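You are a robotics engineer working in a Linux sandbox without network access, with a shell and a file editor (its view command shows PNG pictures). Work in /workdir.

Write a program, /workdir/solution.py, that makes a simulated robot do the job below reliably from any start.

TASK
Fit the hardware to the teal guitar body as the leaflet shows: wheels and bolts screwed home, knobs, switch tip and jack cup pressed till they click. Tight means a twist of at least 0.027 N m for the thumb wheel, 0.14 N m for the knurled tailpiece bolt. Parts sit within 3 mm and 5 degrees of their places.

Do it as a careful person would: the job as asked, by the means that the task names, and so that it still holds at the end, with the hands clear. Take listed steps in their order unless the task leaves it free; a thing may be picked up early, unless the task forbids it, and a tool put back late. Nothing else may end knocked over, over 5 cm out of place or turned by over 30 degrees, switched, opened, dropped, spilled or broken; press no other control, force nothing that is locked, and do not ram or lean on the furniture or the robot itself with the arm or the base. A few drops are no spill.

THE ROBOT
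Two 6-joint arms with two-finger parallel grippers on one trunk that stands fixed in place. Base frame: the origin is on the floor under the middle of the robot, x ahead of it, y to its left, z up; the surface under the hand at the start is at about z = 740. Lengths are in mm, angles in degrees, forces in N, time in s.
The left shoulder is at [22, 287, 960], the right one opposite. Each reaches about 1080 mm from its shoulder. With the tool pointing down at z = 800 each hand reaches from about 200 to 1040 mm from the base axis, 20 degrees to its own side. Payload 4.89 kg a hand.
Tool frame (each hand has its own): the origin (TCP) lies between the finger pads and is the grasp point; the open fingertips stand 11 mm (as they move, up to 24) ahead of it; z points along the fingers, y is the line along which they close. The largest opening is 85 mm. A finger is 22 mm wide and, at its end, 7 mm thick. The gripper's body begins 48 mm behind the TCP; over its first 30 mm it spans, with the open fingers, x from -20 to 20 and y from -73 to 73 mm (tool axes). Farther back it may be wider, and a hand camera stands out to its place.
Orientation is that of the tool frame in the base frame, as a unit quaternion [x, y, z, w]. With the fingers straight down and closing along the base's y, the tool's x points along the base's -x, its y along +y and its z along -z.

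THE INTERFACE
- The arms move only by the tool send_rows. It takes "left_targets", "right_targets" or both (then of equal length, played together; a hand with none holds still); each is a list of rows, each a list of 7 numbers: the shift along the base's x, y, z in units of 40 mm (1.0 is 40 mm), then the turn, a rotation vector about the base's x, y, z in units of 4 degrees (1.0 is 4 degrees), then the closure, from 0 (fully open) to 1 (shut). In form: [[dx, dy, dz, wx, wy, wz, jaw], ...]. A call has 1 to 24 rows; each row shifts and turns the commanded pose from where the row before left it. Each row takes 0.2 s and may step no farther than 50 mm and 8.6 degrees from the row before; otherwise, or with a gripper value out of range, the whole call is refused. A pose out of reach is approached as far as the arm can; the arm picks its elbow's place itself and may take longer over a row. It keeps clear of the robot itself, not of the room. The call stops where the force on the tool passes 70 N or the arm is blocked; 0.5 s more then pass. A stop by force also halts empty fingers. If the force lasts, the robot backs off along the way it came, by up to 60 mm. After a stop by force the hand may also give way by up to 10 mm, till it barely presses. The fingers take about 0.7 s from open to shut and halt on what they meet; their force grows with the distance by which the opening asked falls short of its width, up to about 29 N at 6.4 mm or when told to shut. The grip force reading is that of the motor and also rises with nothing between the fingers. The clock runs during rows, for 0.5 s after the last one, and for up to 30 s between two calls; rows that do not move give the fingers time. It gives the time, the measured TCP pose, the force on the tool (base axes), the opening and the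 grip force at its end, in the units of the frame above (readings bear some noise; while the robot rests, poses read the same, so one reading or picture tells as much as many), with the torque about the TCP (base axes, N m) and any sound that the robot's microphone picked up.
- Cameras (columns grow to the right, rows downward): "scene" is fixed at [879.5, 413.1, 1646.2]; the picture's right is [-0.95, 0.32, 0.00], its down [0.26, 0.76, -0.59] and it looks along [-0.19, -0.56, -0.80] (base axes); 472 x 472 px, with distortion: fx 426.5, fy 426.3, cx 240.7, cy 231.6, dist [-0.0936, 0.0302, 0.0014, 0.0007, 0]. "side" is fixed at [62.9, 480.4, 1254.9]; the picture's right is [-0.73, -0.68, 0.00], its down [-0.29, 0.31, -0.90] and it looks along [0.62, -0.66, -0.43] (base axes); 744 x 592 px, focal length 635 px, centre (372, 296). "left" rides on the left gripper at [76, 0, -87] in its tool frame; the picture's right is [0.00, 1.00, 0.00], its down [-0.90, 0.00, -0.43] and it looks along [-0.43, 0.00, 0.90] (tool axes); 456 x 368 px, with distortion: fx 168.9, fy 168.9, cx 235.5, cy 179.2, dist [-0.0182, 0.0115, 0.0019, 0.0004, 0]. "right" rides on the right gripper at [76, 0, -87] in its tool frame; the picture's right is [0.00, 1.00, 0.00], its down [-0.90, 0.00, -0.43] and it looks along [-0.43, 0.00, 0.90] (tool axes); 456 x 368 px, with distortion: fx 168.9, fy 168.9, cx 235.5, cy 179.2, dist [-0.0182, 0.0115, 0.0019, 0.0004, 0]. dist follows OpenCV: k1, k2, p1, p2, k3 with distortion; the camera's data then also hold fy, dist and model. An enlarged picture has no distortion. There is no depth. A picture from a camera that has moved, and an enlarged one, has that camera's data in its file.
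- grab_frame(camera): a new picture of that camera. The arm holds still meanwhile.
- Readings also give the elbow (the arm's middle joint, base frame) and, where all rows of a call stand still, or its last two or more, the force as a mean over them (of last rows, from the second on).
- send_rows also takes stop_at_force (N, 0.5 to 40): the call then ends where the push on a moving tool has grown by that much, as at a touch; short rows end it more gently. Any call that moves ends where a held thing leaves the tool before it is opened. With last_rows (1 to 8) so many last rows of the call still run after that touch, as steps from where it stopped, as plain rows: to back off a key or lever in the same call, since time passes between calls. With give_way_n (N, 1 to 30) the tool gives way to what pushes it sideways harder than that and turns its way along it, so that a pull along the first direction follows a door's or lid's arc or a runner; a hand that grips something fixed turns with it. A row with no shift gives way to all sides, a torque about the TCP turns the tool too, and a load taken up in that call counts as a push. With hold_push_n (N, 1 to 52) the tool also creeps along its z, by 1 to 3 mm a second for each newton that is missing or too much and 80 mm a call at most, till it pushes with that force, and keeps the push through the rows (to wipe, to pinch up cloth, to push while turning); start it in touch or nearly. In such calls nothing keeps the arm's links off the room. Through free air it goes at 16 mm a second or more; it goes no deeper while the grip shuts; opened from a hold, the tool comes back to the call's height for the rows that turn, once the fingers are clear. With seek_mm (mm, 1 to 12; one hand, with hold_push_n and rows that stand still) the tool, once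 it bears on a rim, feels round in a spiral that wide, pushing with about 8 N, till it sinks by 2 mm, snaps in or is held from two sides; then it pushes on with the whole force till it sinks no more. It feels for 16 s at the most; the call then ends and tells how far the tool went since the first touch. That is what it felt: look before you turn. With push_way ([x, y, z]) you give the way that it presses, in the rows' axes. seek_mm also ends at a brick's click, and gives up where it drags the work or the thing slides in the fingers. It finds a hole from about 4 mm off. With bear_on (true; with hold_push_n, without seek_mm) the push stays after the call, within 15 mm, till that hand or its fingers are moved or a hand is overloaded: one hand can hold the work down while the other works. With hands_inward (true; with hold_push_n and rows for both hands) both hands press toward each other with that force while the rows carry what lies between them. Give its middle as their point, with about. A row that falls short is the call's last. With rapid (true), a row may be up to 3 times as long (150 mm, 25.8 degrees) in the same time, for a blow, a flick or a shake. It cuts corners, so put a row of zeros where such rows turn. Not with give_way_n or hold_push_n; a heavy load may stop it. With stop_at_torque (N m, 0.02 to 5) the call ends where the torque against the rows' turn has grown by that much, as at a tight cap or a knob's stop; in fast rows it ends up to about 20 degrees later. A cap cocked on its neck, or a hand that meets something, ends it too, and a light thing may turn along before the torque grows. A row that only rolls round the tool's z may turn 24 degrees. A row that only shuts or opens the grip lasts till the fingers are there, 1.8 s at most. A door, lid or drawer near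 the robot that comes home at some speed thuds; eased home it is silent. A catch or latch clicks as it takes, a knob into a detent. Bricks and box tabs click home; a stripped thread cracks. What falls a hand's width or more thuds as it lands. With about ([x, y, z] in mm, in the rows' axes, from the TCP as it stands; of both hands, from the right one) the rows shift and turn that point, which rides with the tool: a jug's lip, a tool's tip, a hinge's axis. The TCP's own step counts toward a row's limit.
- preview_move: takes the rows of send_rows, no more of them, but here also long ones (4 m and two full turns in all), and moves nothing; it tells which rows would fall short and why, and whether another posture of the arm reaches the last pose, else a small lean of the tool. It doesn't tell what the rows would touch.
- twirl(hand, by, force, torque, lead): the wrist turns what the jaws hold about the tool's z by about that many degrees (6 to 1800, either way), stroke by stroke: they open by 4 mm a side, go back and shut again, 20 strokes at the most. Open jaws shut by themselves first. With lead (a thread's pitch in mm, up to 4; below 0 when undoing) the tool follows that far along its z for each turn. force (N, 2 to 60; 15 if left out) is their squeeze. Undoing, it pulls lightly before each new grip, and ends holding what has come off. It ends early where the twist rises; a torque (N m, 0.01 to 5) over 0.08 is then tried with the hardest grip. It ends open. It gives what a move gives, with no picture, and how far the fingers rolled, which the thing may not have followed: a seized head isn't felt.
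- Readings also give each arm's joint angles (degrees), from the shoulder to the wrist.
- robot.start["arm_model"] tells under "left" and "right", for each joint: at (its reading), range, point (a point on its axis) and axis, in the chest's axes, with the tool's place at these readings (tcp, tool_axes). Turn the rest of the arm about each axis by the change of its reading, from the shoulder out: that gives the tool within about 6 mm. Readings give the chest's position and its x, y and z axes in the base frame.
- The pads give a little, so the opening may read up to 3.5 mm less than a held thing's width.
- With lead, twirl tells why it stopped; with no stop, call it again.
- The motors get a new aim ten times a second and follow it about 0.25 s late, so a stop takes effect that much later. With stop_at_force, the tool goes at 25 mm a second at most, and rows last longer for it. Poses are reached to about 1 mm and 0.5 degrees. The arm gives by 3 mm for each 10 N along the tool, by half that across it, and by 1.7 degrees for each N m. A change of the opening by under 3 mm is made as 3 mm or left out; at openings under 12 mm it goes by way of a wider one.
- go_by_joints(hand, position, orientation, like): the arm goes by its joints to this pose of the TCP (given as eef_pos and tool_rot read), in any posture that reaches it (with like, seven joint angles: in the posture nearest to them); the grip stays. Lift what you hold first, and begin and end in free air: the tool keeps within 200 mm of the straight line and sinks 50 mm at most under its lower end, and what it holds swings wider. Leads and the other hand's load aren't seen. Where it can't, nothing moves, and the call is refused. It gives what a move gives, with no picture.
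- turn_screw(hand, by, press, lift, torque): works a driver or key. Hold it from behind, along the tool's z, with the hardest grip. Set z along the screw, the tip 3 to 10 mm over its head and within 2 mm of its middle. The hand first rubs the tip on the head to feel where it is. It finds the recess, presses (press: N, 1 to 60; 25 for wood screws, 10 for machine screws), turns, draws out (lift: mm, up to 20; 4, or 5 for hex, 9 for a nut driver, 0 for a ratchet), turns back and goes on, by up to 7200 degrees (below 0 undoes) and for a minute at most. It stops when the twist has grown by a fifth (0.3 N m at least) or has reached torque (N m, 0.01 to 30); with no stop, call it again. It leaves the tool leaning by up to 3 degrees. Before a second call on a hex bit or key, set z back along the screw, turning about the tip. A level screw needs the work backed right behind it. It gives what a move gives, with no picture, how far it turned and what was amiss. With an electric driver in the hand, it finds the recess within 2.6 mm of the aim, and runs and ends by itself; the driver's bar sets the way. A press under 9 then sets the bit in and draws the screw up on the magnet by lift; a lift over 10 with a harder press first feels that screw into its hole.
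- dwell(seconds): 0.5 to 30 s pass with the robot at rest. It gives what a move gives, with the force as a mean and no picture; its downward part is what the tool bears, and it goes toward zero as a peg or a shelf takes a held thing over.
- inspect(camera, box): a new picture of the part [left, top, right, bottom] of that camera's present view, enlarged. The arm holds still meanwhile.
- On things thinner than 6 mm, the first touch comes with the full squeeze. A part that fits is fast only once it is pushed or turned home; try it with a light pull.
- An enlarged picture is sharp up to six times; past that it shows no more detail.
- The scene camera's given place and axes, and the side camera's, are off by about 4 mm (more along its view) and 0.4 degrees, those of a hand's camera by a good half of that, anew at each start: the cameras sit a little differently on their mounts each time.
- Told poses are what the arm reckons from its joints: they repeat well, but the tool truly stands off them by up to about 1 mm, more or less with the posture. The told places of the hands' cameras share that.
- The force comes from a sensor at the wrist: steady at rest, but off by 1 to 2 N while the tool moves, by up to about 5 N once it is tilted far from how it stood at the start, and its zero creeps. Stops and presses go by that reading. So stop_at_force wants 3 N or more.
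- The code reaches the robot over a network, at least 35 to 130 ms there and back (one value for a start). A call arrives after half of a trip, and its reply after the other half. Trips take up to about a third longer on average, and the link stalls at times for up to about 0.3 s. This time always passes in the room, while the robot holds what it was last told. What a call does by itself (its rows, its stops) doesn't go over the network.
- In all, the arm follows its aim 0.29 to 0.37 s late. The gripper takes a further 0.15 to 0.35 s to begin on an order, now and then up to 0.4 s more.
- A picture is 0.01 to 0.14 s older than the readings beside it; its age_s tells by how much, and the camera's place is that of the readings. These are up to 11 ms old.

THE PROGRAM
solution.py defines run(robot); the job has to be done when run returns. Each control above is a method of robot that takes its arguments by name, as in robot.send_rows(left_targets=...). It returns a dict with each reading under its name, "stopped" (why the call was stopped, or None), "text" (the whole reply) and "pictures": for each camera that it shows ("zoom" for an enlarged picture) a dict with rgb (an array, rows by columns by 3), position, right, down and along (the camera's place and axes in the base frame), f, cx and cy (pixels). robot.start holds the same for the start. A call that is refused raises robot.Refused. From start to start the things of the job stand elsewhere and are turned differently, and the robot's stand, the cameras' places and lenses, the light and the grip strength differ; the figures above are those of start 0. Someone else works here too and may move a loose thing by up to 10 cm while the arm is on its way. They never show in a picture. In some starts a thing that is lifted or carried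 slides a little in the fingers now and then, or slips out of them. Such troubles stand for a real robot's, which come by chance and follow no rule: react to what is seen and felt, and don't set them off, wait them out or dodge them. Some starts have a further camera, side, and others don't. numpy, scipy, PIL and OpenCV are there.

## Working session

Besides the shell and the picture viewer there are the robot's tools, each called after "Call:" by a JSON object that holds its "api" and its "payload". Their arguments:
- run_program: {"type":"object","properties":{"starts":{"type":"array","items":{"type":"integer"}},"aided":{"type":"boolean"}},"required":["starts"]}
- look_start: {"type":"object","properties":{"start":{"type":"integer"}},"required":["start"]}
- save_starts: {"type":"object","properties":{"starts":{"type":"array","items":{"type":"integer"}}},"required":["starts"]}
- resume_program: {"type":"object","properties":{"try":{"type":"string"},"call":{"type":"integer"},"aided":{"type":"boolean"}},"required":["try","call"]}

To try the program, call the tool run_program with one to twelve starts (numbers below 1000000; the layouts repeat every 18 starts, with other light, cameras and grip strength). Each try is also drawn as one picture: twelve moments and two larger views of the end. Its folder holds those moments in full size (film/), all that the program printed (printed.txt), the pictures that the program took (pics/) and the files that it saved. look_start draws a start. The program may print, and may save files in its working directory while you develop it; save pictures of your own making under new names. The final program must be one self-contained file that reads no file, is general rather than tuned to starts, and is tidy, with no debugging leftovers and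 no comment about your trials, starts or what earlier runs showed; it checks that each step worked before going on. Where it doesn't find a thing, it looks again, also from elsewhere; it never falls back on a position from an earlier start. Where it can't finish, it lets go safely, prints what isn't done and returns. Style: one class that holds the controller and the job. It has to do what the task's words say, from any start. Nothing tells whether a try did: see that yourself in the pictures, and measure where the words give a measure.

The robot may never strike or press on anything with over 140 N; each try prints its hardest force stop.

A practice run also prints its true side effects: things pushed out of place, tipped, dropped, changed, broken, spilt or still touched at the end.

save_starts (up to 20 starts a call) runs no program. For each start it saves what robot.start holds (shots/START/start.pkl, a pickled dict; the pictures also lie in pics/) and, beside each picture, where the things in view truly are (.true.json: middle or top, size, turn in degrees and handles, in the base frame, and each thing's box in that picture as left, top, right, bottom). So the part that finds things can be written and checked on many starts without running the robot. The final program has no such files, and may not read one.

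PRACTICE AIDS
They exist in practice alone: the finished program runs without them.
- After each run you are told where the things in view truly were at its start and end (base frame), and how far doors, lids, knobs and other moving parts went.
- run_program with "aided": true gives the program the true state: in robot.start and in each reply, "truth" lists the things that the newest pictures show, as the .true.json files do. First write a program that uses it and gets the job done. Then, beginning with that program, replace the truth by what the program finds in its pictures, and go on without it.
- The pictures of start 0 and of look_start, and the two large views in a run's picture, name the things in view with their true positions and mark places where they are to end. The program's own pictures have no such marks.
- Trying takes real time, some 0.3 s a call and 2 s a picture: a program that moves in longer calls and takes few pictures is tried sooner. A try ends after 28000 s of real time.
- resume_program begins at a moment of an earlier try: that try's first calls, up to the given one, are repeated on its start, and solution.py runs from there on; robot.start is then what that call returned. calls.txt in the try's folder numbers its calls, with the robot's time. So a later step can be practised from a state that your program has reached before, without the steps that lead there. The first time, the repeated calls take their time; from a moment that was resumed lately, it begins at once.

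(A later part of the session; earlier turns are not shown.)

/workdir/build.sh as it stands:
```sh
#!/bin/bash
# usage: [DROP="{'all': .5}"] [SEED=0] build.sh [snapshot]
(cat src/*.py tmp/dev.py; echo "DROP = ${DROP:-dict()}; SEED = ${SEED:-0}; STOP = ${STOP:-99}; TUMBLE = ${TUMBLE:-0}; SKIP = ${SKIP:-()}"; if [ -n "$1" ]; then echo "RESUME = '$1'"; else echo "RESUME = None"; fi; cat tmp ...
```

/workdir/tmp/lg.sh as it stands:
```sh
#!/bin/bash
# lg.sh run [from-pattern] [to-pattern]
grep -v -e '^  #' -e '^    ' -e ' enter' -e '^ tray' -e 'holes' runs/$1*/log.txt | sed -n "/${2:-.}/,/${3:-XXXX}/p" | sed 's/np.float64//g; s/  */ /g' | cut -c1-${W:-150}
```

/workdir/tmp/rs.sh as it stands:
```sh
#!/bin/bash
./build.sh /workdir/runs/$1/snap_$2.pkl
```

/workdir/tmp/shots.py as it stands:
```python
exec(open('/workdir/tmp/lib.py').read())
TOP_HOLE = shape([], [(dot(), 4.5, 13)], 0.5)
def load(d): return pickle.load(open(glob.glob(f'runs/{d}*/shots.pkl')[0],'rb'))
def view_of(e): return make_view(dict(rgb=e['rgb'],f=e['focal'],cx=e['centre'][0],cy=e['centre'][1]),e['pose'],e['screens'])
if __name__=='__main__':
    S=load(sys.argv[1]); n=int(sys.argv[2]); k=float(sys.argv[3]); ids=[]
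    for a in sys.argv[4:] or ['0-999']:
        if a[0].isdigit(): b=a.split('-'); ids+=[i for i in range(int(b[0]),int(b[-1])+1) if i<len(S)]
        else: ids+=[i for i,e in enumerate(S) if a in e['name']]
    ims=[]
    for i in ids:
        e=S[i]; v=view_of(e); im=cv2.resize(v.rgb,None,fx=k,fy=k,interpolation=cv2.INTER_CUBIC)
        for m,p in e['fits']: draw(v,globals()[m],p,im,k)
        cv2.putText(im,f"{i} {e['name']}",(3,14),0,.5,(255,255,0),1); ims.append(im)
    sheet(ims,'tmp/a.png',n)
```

```bash
cd /workdir; for r in 104 103 107 93 99; do echo $r; grep -e "=== step" -e DROPPED runs/023_start$r/log.txt | grep -A1 -e DROPPED -e "pickup 1" | cut -c1-70 | head -20 | tr '\n' ';'; echo; done; STOP=5 tmp/rs.sh 023_start106 597
```

```text
104
 DROPPED pickup [ 801.5 -355.5  854.5]; === step pickup 1 call 60; === step pickup 0 call 88; === step pickup 1 call 90; DROPPED tumbling pickup [ 702.93 -212.59  840.46]; === step pickup 2 call 126;--; DROPPED thumb wheel [ 808.2 -119.2  851.1]; === step thumb wheel 1 call 265;--; DROPPED bridge [759.5 -81.2 850.3]; === step bridge 1 call 389;
103
 DROPPED tumbling pickup [559.38 -61.02 847.86]; === step pickup 1 call 90; === step thumb wheel 0 call 118;--; DROPPED tailpiece [654.6 -91.8 850.3]; === step tailpiece 1 call 489;
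107
 DROPPED pickup [ 673.2 -173.7  910.7]; === step pickup 1 call 62; === step pickup 2 call 79;
93
 DROPPED tumbling pickup [ 712.52 -172.68  834.78]; === step pickup 1 call 63; === step pickup 0 call 91; === step pickup 1 call 93; === step pickup 2 call 107;
99
 DROPPED pickup [ 823.3 -263.7  865.9]; === step pickup 1 call 61; === step pickup 0 call 111; DROPPED pickup [ 819.5 -226.9  853.5]; === step pickup 1 call 118; === step thumb wheel 0 call 146; DROPPED thumb wheel [ 736.3 -169.7  850. ]; === step thumb wheel 1 call 153;--; DROPPED tumbling thumb wheel [ 658.13 -115.36  837.03]; === step thumb wheel 1 call 276;--; DROPPED tumbling tailpiece [696.86 -95.04 833.26]; === step tailpiece 1 call 450;
```

Call:
{"api": "resume_program", "payload": {"try": "023_start106", "call": 597, "aided": true}}

```text
start 106: the program ran to its end; ended at 1266 s after 45 calls; force stops 0; side effects: none; picture: runs/025_start106/film.png
truly, at the start (base frame, mm): cream pickup middle [738.0, -464.0, 754.0], turned -125.0 degrees; cream pickup middle [885.0, -481.0, 754.0], turned 114.0 degrees; six-saddle bridge middle [569.0, -438.0, 746.0], turned -93.0 degrees; tailpiece middle [547.0, -511.0, 746.0], turned -61.0 degrees; cream switch ring middle [632.0, 145.0, 765.0], turned -90.0 degrees; thumb wheel middle [680.0, 170.0, 766.0], turned -90.0 degrees; knurled tailpiece bolt middle [795.0, 170.0, 758.0], turned -90.0 degrees; orange ribbed knob middle [588.0, 217.0, 748.0], turned -112.0 degrees; black ribbed knob middle [504.0, 246.0, 748.0], turned 142.0 degrees; thumb wheel middle [692.0, 132.0, 758.0], turned -96.0 degrees; knurled tailpiece bolt middle [795.0, 120.0, 758.0], turned -90.0 degrees; orange ribbed knob middle [710.0, 253.0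, 748.0], turned -114.0 degrees; black ribbed knob middle [501.0, 118.0, 748.0], turned 18.0 degrees; cream switch tip middle [650.0, 74.0, 745.0], turned -10.0 degrees; jack cup middle [735.0, 120.0, 759.0], turned -90.0 degrees; black lead middle [569.0, 316.0, 743.0]
truly, at the end (base frame, mm): cream pickup middle [660.0, -162.0, 783.0], turned -90.0 degrees; cream pickup middle [660.0, -258.0, 783.0], turned 91.0 degrees; six-saddle bridge middle [660.0, -120.0, 799.0], turned -90.0 degrees; tailpiece middle [547.0, -511.0, 746.0], turned -61.0 degrees; cream switch ring middle [632.0, 145.0, 765.0], turned -90.0 degrees; thumb wheel middle [697.0, -120.0, 790.0], turned -178.0 degrees; knurled tailpiece bolt middle [795.0, 170.0, 758.0], turned -90.0 degrees; orange ribbed knob middle [588.0, 217.0, 748.0], turned -112.0 degrees; black ribbed knob middle [504.0, 246.0, 748.0], turned 142.0 degrees; thumb wheel middle [623.0, -120.0, 790.0], turned -119.0 degrees; knurled tailpiece bolt middle [795.0, 120.0, 758.0], turned -90.0 degrees; orange ribbed knob middle [710.0, 253.0, 748.0], turned -114.0 degrees; black ribbed knob middle [501.0, 118.0, 748.0], turned 18.0 degrees; cream switch tip middle [650.0, 74.0, 745.0], turned -10.0 degrees; jack cup middle [735.0, 120.0, 759.0], turned -90.0 degrees; teal guitar body middle [660.0, -172.0, 775.0], turned -90.0 degrees
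stop after 5
```

```bash
cd /workdir; tmp/lg.sh 025
```

```text
 === step bridge 0 call 597
[0] survey [670.03 -6.34 740. ]
[2] examine bridge [669.02 0.69 792.14] 90.0 0.42 0.54 1.59
 plan right [0.21 0. 0. ] [700.02 0.8 815.61] 27.0 False 28.0
[3] sight bridge [-0.41 -0.01 -0.39] 90.0 0.73
[4] survey [804.08 -94.65 740. ]
[6] examine bridge [805.19 -93.61 790.98] 0.0 0.66 0.69 1.86
 plan right [-11.84 -0. 0. ] [805.19 -93.61 809.83] 27.0 True 0.0
[7] sight bridge [ 0.13 -0.06 0.1 ] 0.0 0.89
[8] hold bridge [ 0.24 -0.05 -0.13] [ 0.06 -0.38 0.03] 0.86
[9] site [-0.4 0.53 0.17] -0.09 0.7
 foot bridge 8.05
[10] on site bridge [0.2 0.19 7.49] -0.08 0.85
 === step tailpiece 0 call 642
```

```bash
cd /workdir; STOP=5 tmp/rs.sh 023_start104 389
```

```text
(no output)
```

Call:
{"api": "resume_program", "payload": {"try": "023_start104", "call": 389}}

```text
start 104: the program ran to its end; ended at 732 s after 23 calls; force stops 0; side effects: none; picture: runs/026_start104/film.png
truly, at the start (base frame, mm): cream pickup middle [803.0, -443.0, 754.0], turned -92.0 degrees; cream pickup middle [843.0, -527.0, 754.0], turned -150.0 degrees; six-saddle bridge middle [926.0, -471.0, 746.0], turned -29.0 degrees; tailpiece middle [669.0, -493.0, 746.0], turned 129.0 degrees; cream switch ring middle [732.0, 145.0, 765.0], turned -90.0 degrees; thumb wheel middle [780.0, 170.0, 766.0], turned -90.0 degrees; knurled tailpiece bolt middle [895.0, 170.0, 758.0], turned -90.0 degrees; orange ribbed knob middle [592.0, 103.0, 748.0], turned -142.0 degrees; black ribbed knob middle [639.0, 169.0, 748.0], turned -138.0 degrees; thumb wheel middle [780.0, 120.0, 766.0], turned -90.0 degrees; knurled tailpiece bolt middle [895.0, 120.0, 758.0], turned -90.0 degrees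; orange ribbed knob middle [699.0, 229.0, 748.0], turned -144.0 degrees; black ribbed knob middle [998.0, 113.0, 748.0], turned -92.0 degrees; cream switch tip middle [771.0, 145.0, 761.0], turned 170.0 degrees; jack cup middle [835.0, 120.0, 759.0], turned -90.0 degrees; black lead middle [669.0, 316.0, 743.0]
truly, at the end (base frame, mm): cream pickup middle [760.0, -162.0, 783.0], turned -90.0 degrees; cream pickup middle [760.0, -258.0, 783.0], turned -90.0 degrees; six-saddle bridge middle [760.0, -119.0, 799.0], turned -90.0 degrees; tailpiece middle [669.0, -493.0, 746.0], turned 129.0 degrees; cream switch ring middle [732.0, 145.0, 765.0], turned -90.0 degrees; thumb wheel middle [797.0, -120.0, 790.0], turned -129.0 degrees; knurled tailpiece bolt middle [895.0, 170.0, 758.0], turned -90.0 degrees; orange ribbed knob middle [592.0, 103.0, 748.0], turned -142.0 degrees; black ribbed knob middle [639.0, 169.0, 748.0], turned -138.0 degrees; thumb wheel middle [723.0, -120.0, 790.0], turned -60.0 degrees; knurled tailpiece bolt middle [895.0, 120.0, 758.0], turned -90.0 degrees; orange ribbed knob middle [699.0, 229.0, 748.0], turned -144.0 degrees; black ribbed knob middle [998.0, 113.0, 748.0], turned -92.0 degrees; cream switch tip middle [771.0, 145.0, 761.0], turned 170.0 degrees; jack cup middle [835.0, 120.0, 759.0], turned -90.0 degrees; teal guitar body middle [760.0, -172.0, 775.0], turned -90.0 degrees
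stop after 5
```

```bash
cd /workdir; tmp/lg.sh 026 | head -50; STOP=1 tmp/rs.sh 023_start107 62
```

```text
 === step bridge 0 call 389
[0] survey [759.5 -81.2 740. ]
[2] examine bridge [ 748.24 -157.61 803.27] 0.0 0.65 0.66 1.32
 plan right [-0.35 -0. 0. ] [ 748.24 -157.61 822.12] 27.0 True 0.0
[3] sight bridge [-0.05 -0.05 0.05] 0.0 0.85
[4] hold bridge [-0.01 0.07 0.05] [0.05 0.04 0.04] 0.85
[5] site [-0.45 0.25 0.11] -0.13 0.67
 foot bridge 7.86
[6] on site bridge [-0.13 0.31 7.78] -0.09 0.84
 === step tailpiece 0 call 412
```

Call:
{"api": "resume_program", "payload": {"try": "023_start107", "call": 62}}

```text
start 107: the program ran to its end; ended at 1291 s after 533 calls; force stops 0; side effects: none; picture: runs/027_start107/film.png
truly, at the start (base frame, mm): cream pickup middle [878.0, -349.0, 754.0], turned -86.0 degrees; cream pickup middle [692.0, -488.0, 754.0], turned 52.0 degrees; six-saddle bridge middle [860.0, -504.0, 746.0], turned 115.0 degrees; tailpiece middle [548.0, -524.0, 746.0], turned -138.0 degrees; cream switch ring middle [582.0, 145.0, 765.0], turned -90.0 degrees; thumb wheel middle [630.0, 170.0, 766.0], turned -90.0 degrees; knurled tailpiece bolt middle [745.0, 170.0, 758.0], turned -90.0 degrees; orange ribbed knob middle [513.0, 150.0, 748.0], turned -3.0 degrees; black ribbed knob middle [470.0, 270.0, 748.0], turned 9.0 degrees; thumb wheel middle [643.0, 132.0, 758.0], turned -92.0 degrees; knurled tailpiece bolt middle [745.0, 120.0, 758.0], turned -90.0 degrees; orange ribbed knob middle [521.0, 225.0, 748.0], turned -160.0 degrees; black ribbed knob middle [615.0, 222.0, 748.0], turned 47.0 degrees; cream switch tip middle [611.0, 140.0, 761.0], turned -154.0 degrees; jack cup middle [685.0, 120.0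, 759.0], turned -90.0 degrees; black lead middle [519.0, 316.0, 743.0]
truly, at the end (base frame, mm): cream pickup middle [808.0, -192.0, 754.0], turned 167.0 degrees; cream pickup middle [692.0, -488.0, 754.0], turned 52.0 degrees; six-saddle bridge middle [860.0, -504.0, 746.0], turned 115.0 degrees; tailpiece middle [548.0, -524.0, 746.0], turned -138.0 degrees; cream switch ring middle [582.0, 145.0, 765.0], turned -90.0 degrees; thumb wheel middle [630.0, 170.0, 766.0], turned -90.0 degrees; knurled tailpiece bolt middle [745.0, 170.0, 758.0], turned -90.0 degrees; orange ribbed knob middle [513.0, 150.0, 748.0], turned -3.0 degrees; black ribbed knob middle [470.0, 270.0, 748.0], turned 9.0 degrees; thumb wheel middle [643.0, 132.0, 758.0], turned -92.0 degrees; knurled tailpiece bolt middle [745.0, 120.0, 758.0], turned -90.0 degrees; orange ribbed knob middle [521.0, 225.0, 748.0], turned -160.0 degrees; black ribbed knob middle [615.0, 222.0, 748.0], turned 47.0 degrees; cream switch tip middle [611.0, 140.0, 761.0], turned -154.0 degrees; jack cup middle [685.0, 120.0, 759.0], turned -90.0 degrees; black plug middle [500.0, 409.0, 746.0], turned 129.0 degrees
T pickup it lies too awkwardly
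T pickup it lies too awkwardly
T pickup the arm was stopped (stopped in 
T pickup it is nowhere to be seen
T pickup it is nowhere to be seen
T pickup it is nowhere to be seen
T pickup it is nowhere to be seen
T pickup it is nowhere to be seen
Stopped at the pickup: it is nowhere to be seen. Not done: pickup, pickup, thumb wheel, thumb wheel, bridge, tailpiece, tailpiece bolt, tailpiece bolt, orange knob, orange knob, black knob, black knob, switch ring, switch tip, jack cup.
```

```bash
cd /workdir; tmp/lg.sh 027 | head -50; grep -A7 "^ drag" runs/027*/log.txt | cut -c1-170 | head -20; STOP=2 tmp/rs.sh 023_start93 93
```

```text
 === step pickup 0 call 62
[0] survey [ 673.2 -173.7 740. ]
[2] examine pickup [ 796.67 -202.79 756.08] 3.96 0.9 0.93 1.81
 drag right [ 796.67 -202.79 771.11] [ 6.08 34.47 0. ] 0 -120
 TROUBLE it lies too awkwardly
 === step pickup 1 call 77
[3] body [-0.45 -0.58 0.08] 0.18 0.83 0.83
[4] on site pickup [ -4.1 0.45 -19.19] -0.01 0.46
[5] survey [ 795.7 -202.75 740. ]
[7] examine pickup [ 799.31 -201.1 755.9 ] 3.8 0.89 0.92 1.85
 drag right [ 799.31 -201.1 770.9 ] [17.5 30.31 0. ] 20 -120
 TROUBLE it lies too awkwardly
 === step pickup 2 call 98
[8] body [-0.02 -0.1 0.06] 0.18 0.83 0.82
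[9] on site pickup [ -4.36 0.52 -19.12] 0.02 0.45
[10] survey [ 798.38 -201.05 740. ]
[12] examine pickup [ 806.5 -191.5 775.34] 68.62 0.34 0.52 1.67
[14] examine pickup [ 808. -174.31 780.88] 92.66 0.12 0.45 1.12
[16] examine pickup [752.4 -80.01 804.63] 74.58 0.03 0.34 0.76
[17] survey [ 759.32 -173.98 740. ]
[19] examine pickup [ 808.76 -192.3 757.68] 90.0 0.45 0.55 1.46
[20] survey [808.44 106.17 740. ]
[21] survey [ 479.32 -174.86 740. ]
[22] survey [638.31 145.64 740. ]
[23] survey [ 490.17 -444.83 740. ]
[25] examine pickup [ 450.66 -363.25 768.04] 96.26 0.24 0.65 1.34
[27] examine pickup [ 334.58 -327.88 773.09] 125.66 0.02 0.0 1.14
[29] examine pickup [ 364.33 -250.32 757.47] 90.0 0.02 0.0 1.01
[30] survey [458.44 105.07 740. ]
[32] examine pickup [379.07 290.52 757.55] 90.0 0.03 0.31 0.94
[33] survey [807.59 376.17 740. ]
[35] examine pickup [833.79 538.1 766.39] 97.78 0.25 0.67 1.17
[37] examine pickup [833.62 470.16 767.5 ] 96.85 0.16 0.65 1.1
[39] examine pickup [861.76 437.31 779.55] 92.16 0.0 0.0 0.87
[40] survey [507.59 375.23 740. ]
[42] examine pickup [703.44 514.19 757.62] 90.0 0.22 0.41 0.78
 plan right [-38.27 0. 0. ] [ 691.13 -488.82 777.17] 49.0 True 0.0
 TROUBLE the arm was stopped (stopped in row 10 (right hand): the arm was blocked; the commanded pose is now the measured one)
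 === step pickup 3 call 206
[43] body [0.32 0.08 0. ] 0.18 0.83 0.81
[44] on site pickup [ -4.37 0.55 -19.26] 0.01 0.45
[45] survey [ 759.64 -173.9 740. ]
[46] survey [ 479.64 -174.79 740. ]
[47] survey [808.76 106.25 740. ]
[48] survey [638.63 145.72 740. ]
[49] survey [458.76 105.15 740. ]
[51] examine pickup [382.06 298.32 756.71] 78.04 0.0 0.6 0.99
[52] survey [807.91 376.25 740. ]
[54] examine pickup [857.87 574.32 757.45] 90.0 0.14 0.39 0.97
[56] examine pickup [875.25 434.49 782.38] 102.61 0.01 0.0 0.89
 drag right [ 796.67 -202.79  771.11] [ 6.08 34.47  0.  ] 0 -120
  #10 t150/7 r 24  [797.2, -203.2, 839.5] [-95.4, 0.2, -0.1] F[-0.2, -0.4, 0.1] Tz-0.01 w0.0 g30.2 
  #11 t153/3 r 8  [797.3, -202.3, 809.7] [-120.0, 0.2, -0.1] F[-0.4, 0.0, 0.9] Tz0.0 w0.0 g30.7 
    off [ 0.63  0.49 -0.41] [0.26 0.02 0.  ]
  #12 t156/3 r 13 {'stop_at_force': 3} [797.5, -202.6, 794.8] [-120.0, 0.2, -0.1] F[-0.3, 0.0, 1.0] Tz0.0 w0.0 g30.3 stopped in row 12 (rightF's li
  #13 t157/1 r 1  [797.5, -202.6, 794.7] [-120.0, 0.2, -0.1] F[-0.4, 0.3, 2.3] Tz0.0 w0.0 g30.6 
  #14 t159/3 r 10 {'stop_at_force': 10} [802.8, -168.1, 793.9] [-120.0, 0.0, -0.3] F[-1.4, -1.2, 2.6] Tz-0.02 w0.0 g30.8 
  #15 t160/2 r 2  [803.0, -168.0, 813.7] [-120.0, 0.1, -0.1] F[-0.2, 0.0, -0.4] Tz-0.02 w0.0 g30.7 
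--
 drag right [ 799.31 -201.1   770.9 ] [17.5  30.31  0.  ] 20 -120
  #31 t202/7 r 24  [800.5, -200.4, 843.0] [-95.1, 17.4, 0.1] F[0.3, 0.0, -1.7] Tz0.01 w0.0 g30.2 
  #32 t204/3 r 8  [800.4, -199.5, 812.3] [-120.0, 20.2, -0.0] F[-0.5, 0.2, -1.5] Tz0.0 w0.0 g30.7 
    off [ 0.02 -0.24  0.09] [ 0.22 -0.1   0.01]
  #33 t207/3 r 13 {'stop_at_force': 3} [800.5, -199.8, 797.0] [-120.0, 20.2, -0.0] F[0.3, 1.1, -0.5] Tz-0.01 w0.0 g29.5 stopped in row 13 (rightF's li
  #34 t208/1 r 1  [800.5, -199.8, 797.0] [-120.0, 20.2, -0.0] F[-0.1, 1.2, 1.3] Tz0.01 w0.0 g30.2 
  #35 t210/3 r 10 {'stop_at_force': 10} [806.9, -189.6, 795.8] [-120.0, 20.2, -0.0] F[0.2, 1.1, -1.6] Tz0.0 w0.0 g29.7 stopped in row 6 (rightF's lin
  #36 t211/1 r 2  [806.9, -189.8, 815.0] [-120.0, 20.2, -0.0] F[-0.6, 0.5, -2.0] Tz-0.03 w0.0 g30.2 
```

Call:
{"api": "resume_program", "payload": {"try": "023_start93", "call": 93}}

```text
start 93: the program ran to its end; ended at 1757 s after 702 calls; force stops 0; side effects: none; picture: runs/028_start93/film.png
truly, at the start (base frame, mm): cream pickup middle [948.0, -608.0, 754.0], turned -87.0 degrees; cream pickup middle [840.0, -591.0, 754.0], turned 150.0 degrees; six-saddle bridge middle [730.0, -600.0, 746.0], turned -150.0 degrees; tailpiece middle [639.0, -585.0, 746.0], turned 4.0 degrees; cream switch ring middle [732.0, 45.0, 765.0], turned -90.0 degrees; thumb wheel middle [780.0, 70.0, 766.0], turned -90.0 degrees; knurled tailpiece bolt middle [895.0, 70.0, 758.0], turned -90.0 degrees; orange ribbed knob middle [620.0, 18.0, 748.0], turned -88.0 degrees; black ribbed knob middle [992.0, 94.0, 748.0], turned 118.0 degrees; thumb wheel middle [780.0, 20.0, 766.0], turned -90.0 degrees; knurled tailpiece bolt middle [895.0, 20.0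, 758.0], turned -90.0 degrees; orange ribbed knob middle [630.0, 90.0, 748.0], turned 75.0 degrees; black ribbed knob middle [678.0, 2.0, 748.0], turned -142.0 degrees; cream switch tip middle [763.0, 5.0, 761.0], turned 155.0 degrees; jack cup middle [835.0, 20.0, 759.0], turned -90.0 degrees; teal guitar body middle [760.0, -272.0, 775.0], turned -90.0 degrees
truly, at the end (base frame, mm): cream pickup middle [1025.0, -650.0, 754.0], turned -87.0 degrees; cream pickup middle [760.0, -262.0, 783.0], turned 90.0 degrees; six-saddle bridge middle [730.0, -600.0, 746.0], turned -150.0 degrees; tailpiece middle [639.0, -585.0, 746.0], turned 4.0 degrees; cream switch ring middle [732.0, 45.0, 765.0], turned -90.0 degrees; thumb wheel middle [780.0, 70.0, 766.0], turned -90.0 degrees; knurled tailpiece bolt middle [895.0, 70.0, 758.0], turned -90.0 degrees; orange ribbed knob middle [620.0, 18.0, 748.0], turned -88.0 degrees; black ribbed knob middle [992.0, 94.0, 748.0], turned 118.0 degrees; thumb wheel middle [780.0, 20.0, 766.0], turned -90.0 degrees; knurled tailpiece bolt middle [895.0, 20.0, 758.0], turned -90.0 degrees; orange ribbed knob middle [630.0, 90.0, 748.0], turned 75.0 degrees; black ribbed knob middle [678.0, 2.0, 748.0], turned -142.0 degrees; cream switch tip middle [763.0, 5.0, 761.0], turned 155.0 degrees; jack cup middle [835.0, 20.0, 759.0], turned -90.0 degrees; black plug middle [650.0, 309.0, 746.0], turned 129.0 degrees
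T pickup it is nowhere to be seen
T pickup it is nowhere to be seen
T pickup it is nowhere to be seen
T pickup it is nowhere to be seen
T pickup it is nowhere to be seen
T pickup it is nowhere to be seen
T pickup it is nowhere to be seen
T pickup it is nowhere to be seen
Stopped at the pickup: it is nowhere to be seen. Not done: pickup, thumb wheel, thumb wheel, bridge, tailpiece, tailpiece bolt, tailpiece bolt, orange knob, orange knob, black knob, black knob, switch ring, switch tip, jack cup.
```

```bash
cd /workdir; tmp/lg.sh 028 | head -50; grep -A7 "^ drag" runs/028*/log.txt | cut -c1-170 | head -20
```

```text
 === step pickup 0 call 93
[0] survey [ 909.46 -273.83 740. ]
[1] survey [ 629.46 -273.58 740. ]
[3] examine pickup [ 434.18 -176.33 769.53] 104.43 0.04 0.0 1.27
[4] survey [959.72 6.12 740. ]
[5] survey [789.75 46.27 740. ]
[7] examine pickup [ 623.56 -100.97 821.39] 105.23 0.07 0.0 1.13
[9] examine pickup [887.95 -70.16 800.79] 66.44 0.01 0.32 0.87
[10] survey [609.72 6.44 740. ]
[11] survey [959.96 276.12 740. ]
[13] examine pickup [978.89 369.86 771.63] 106.95 0.21 0.58 1.16
[15] examine pickup [879.67 403.88 758.82] 178.14 0.23 0.4 1.12
[17] examine pickup [1009.45 338.01 785.38] 86.32 0.02 0.44 0.84
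[18] survey [659.96 276.39 740. ]
[20] examine pickup [853.58 420.49 757.44] 90.0 0.28 0.43 1.02
 TROUBLE it is nowhere to be seen
 === step pickup 1 call 161
[21] body [ 0.12 -0.12 0.38] 0.02 0.77 0.84
[22] on site pickup [ -4.24 0.35 -19. ] -0.02 0.45
[23] survey [ 639.78 -543.85 740. ]
[25] examine pickup [ 440.3 -342.9 760.03] 146.54 0.01 0.0 1.85
[27] examine pickup [ 601.38 -464.71 766.88] 96.14 0.26 0.57 1.26
[28] survey [ 909.7 -273.78 740. ]
[29] survey [ 629.7 -273.85 740. ]
[31] examine pickup [ 436.56 -185.6 768.43] 103.45 0.05 0.0 1.21
[32] survey [959.63 6.24 740. ]
[33] survey [789.61 46.19 740. ]
[35] examine pickup [ 624.75 -102.22 821.67] 77.31 0.04 0.0 1.18
[36] survey [609.63 6.14 740. ]
[38] examine pickup [631.89 -49.18 780.71] 103.32 0.37 0.5 1.01
[39] survey [959.55 276.24 740. ]
[41] examine pickup [980.57 370.78 767.79] 106.7 0.23 0.64 1.19
[43] examine pickup [880.05 393.58 764.82] 126.94 0.35 0.47 1.13
[45] examine pickup [1016.64 343.05 756.82] 92.49 0.11 0.46 0.87
[46] survey [659.55 276.15 740. ]
[48] examine pickup [853.94 415.5 757.96] 90.0 0.22 0.39 1.08
[50] examine pickup [773.55 397.87 769.38] 106.11 0.3 0.33 0.9
 TROUBLE it is nowhere to be seen
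 === step pickup 2 call 253
[51] body [0.03 0.15 0.37] -0.0 0.78 0.84
[52] on site pickup [ -4.18 0.27 -18.85] -0.0 0.44
[53] survey [ 639.67 -543.66 740. ]
[55] examine pickup [ 440.29 -343.36 758.06] 162.52 0.01 0.0 1.81
[57] examine pickup [ 601.24 -464.68 767.48] 96.15 0.26 0.55 1.19
[58] survey [ 909.69 -273.68 740. ]
[59] survey [ 629.69 -273.66 740. ]
[61] examine pickup [ 431.25 -177.19 765.46] 157.89 0.04 0.0 1.29
[62] survey [959.71 6.32 740. ]
[63] survey [789.72 46.33 740. ]
[65] examine pickup [ 623.86 -102.53 821.96] 77.61 0.04 0.0 1.22
```

```bash
cd /workdir; head -12 runs/028*/log.txt | cut -c1-250; echo; grep -B8 "arm was stopped" runs/027*/log.txt | cut -c1-260; python tmp/shots.py 027 3 0.7 5 6 7 10 11 12
```

```text
 === step pickup 0 call 93
  #1 t194/4 r 10  [936.7, -599.9, 884.9] [-28.9, -31.1, -0.4] F[-1.0, 0.8, -2.0] Tz0.02 w85.1 g0.0 the right forearm leant on something, up to 40 N | stops so far: 1 | stopped in row 5 (right hand): the arm was blocked; the commanded pose is now the 
  #2 t195/2 r 7  [934.6, -594.9, 893.6] [-26.8, -29.4, -0.9] F[-1.0, -0.2, -1.2] Tz0.08 w85.1 g0.0 the right forearm leant on something, up to 35 N | stops so far: 2 | stopped in row 3 (right hand): the arm was blocked; the commanded pose is now the 
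  #3 t196/3 r 8  [928.3, -589.0, 902.7] [-25.0, -28.1, -0.7] F[-1.3, -0.3, -2.1] Tz0.06 w85.1 g0.0 the right forearm leant on something, up to 34 N | stops so far: 3 | stopped in row 3 (right hand): the arm was blocked; the commanded pose is now the 
  #4 t198/2 r 10  [908.8, -585.4, 913.1] [-23.0, -26.1, -1.0] F[-0.4, 1.0, -0.9] Tz-0.01 w85.1 g0.2 the right forearm leant on something, up to 23 N | stops so far: 4 | stopped in row 3 (right hand): the arm was blocked; the commanded pose is now the
  #5 t201/4 r 11  [876.2, -272.6, 1069.0] [-0.2, -10.1, 0.5] F[0.0, 0.3, -0.5] Tz0.0 w85.1 g0.1 stops so far: 4
    off [ 0.24  0.53 -0.46] [ 0.47 -0.1  -0.07]
[0] survey [ 909.46 -273.83  740.  ]
  #10 t210/12 r 8  [653.9, -272.7, 1070.5] [-0.1, 0.2, 0.3] F[0.5, 0.1, 0.9] Tz0.0 w85.1 g0.1 stops so far: 4
    off [0.22 0.18 0.23] [ 0.34  0.23 -0.11]
[1] survey [ 629.46 -273.58  740.  ]
  #15 t220/12 r 11  [434.1, -171.6, 883.3] [-60.0, 0.4, -0.1] F[0.1, 0.6, -0.6] Tz0.0 w85.1 g0.0 stops so far: 4

  #139 t457/7 l 11  [695.9, 524.6, 873.6] [-60.0, 0.0, 0.0] F[-0.2, 1.6, 0.5] Tz-0.01 w85.2 g0.1 stops so far: 2
    off [ 0.11 -0.42  0.09] [ 0.  0. -0.]
  #141 t462/5 l 21  [695.0, 517.3, 873.1] [60.0, 0.0, 0.2] F[-0.9, 1.1, 0.2] Tz-0.02 w85.2 g0.0 stops so far: 2
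    off [ 0.07 -0.08 -0.41] [0.04 0.16 0.  ]
[42] examine pickup [703.44 514.19 757.62] 90.0 0.22 0.41 0.78
 plan right [-38.27   0.     0.  ] [ 691.13 -488.82  777.17] 49.0 True 0.0
  #143 t467/4 l 10  [440.2, 420.2, 1000.2] [0.0, 0.0, -0.1] F[0.2, 1.4, 0.5] Tz-0.03 w85.2 g0.0 stops so far: 2
  #144 t470/2 r 13  [567.1, -441.6, 883.7] [-25.0, 0.6, -0.4] F[-0.1, -0.7, -0.2] Tz0.0 w49.2 g0.0 the right forearm leant on something, up to 45 N | stops so far: 3 | stopped in row 10 (right hand): the arm was blocked; the commanded pose is now the measured 
 TROUBLE the arm was stopped (stopped in row 10 (right hand): the arm was blocked; the commanded pose is now the measured one)
```

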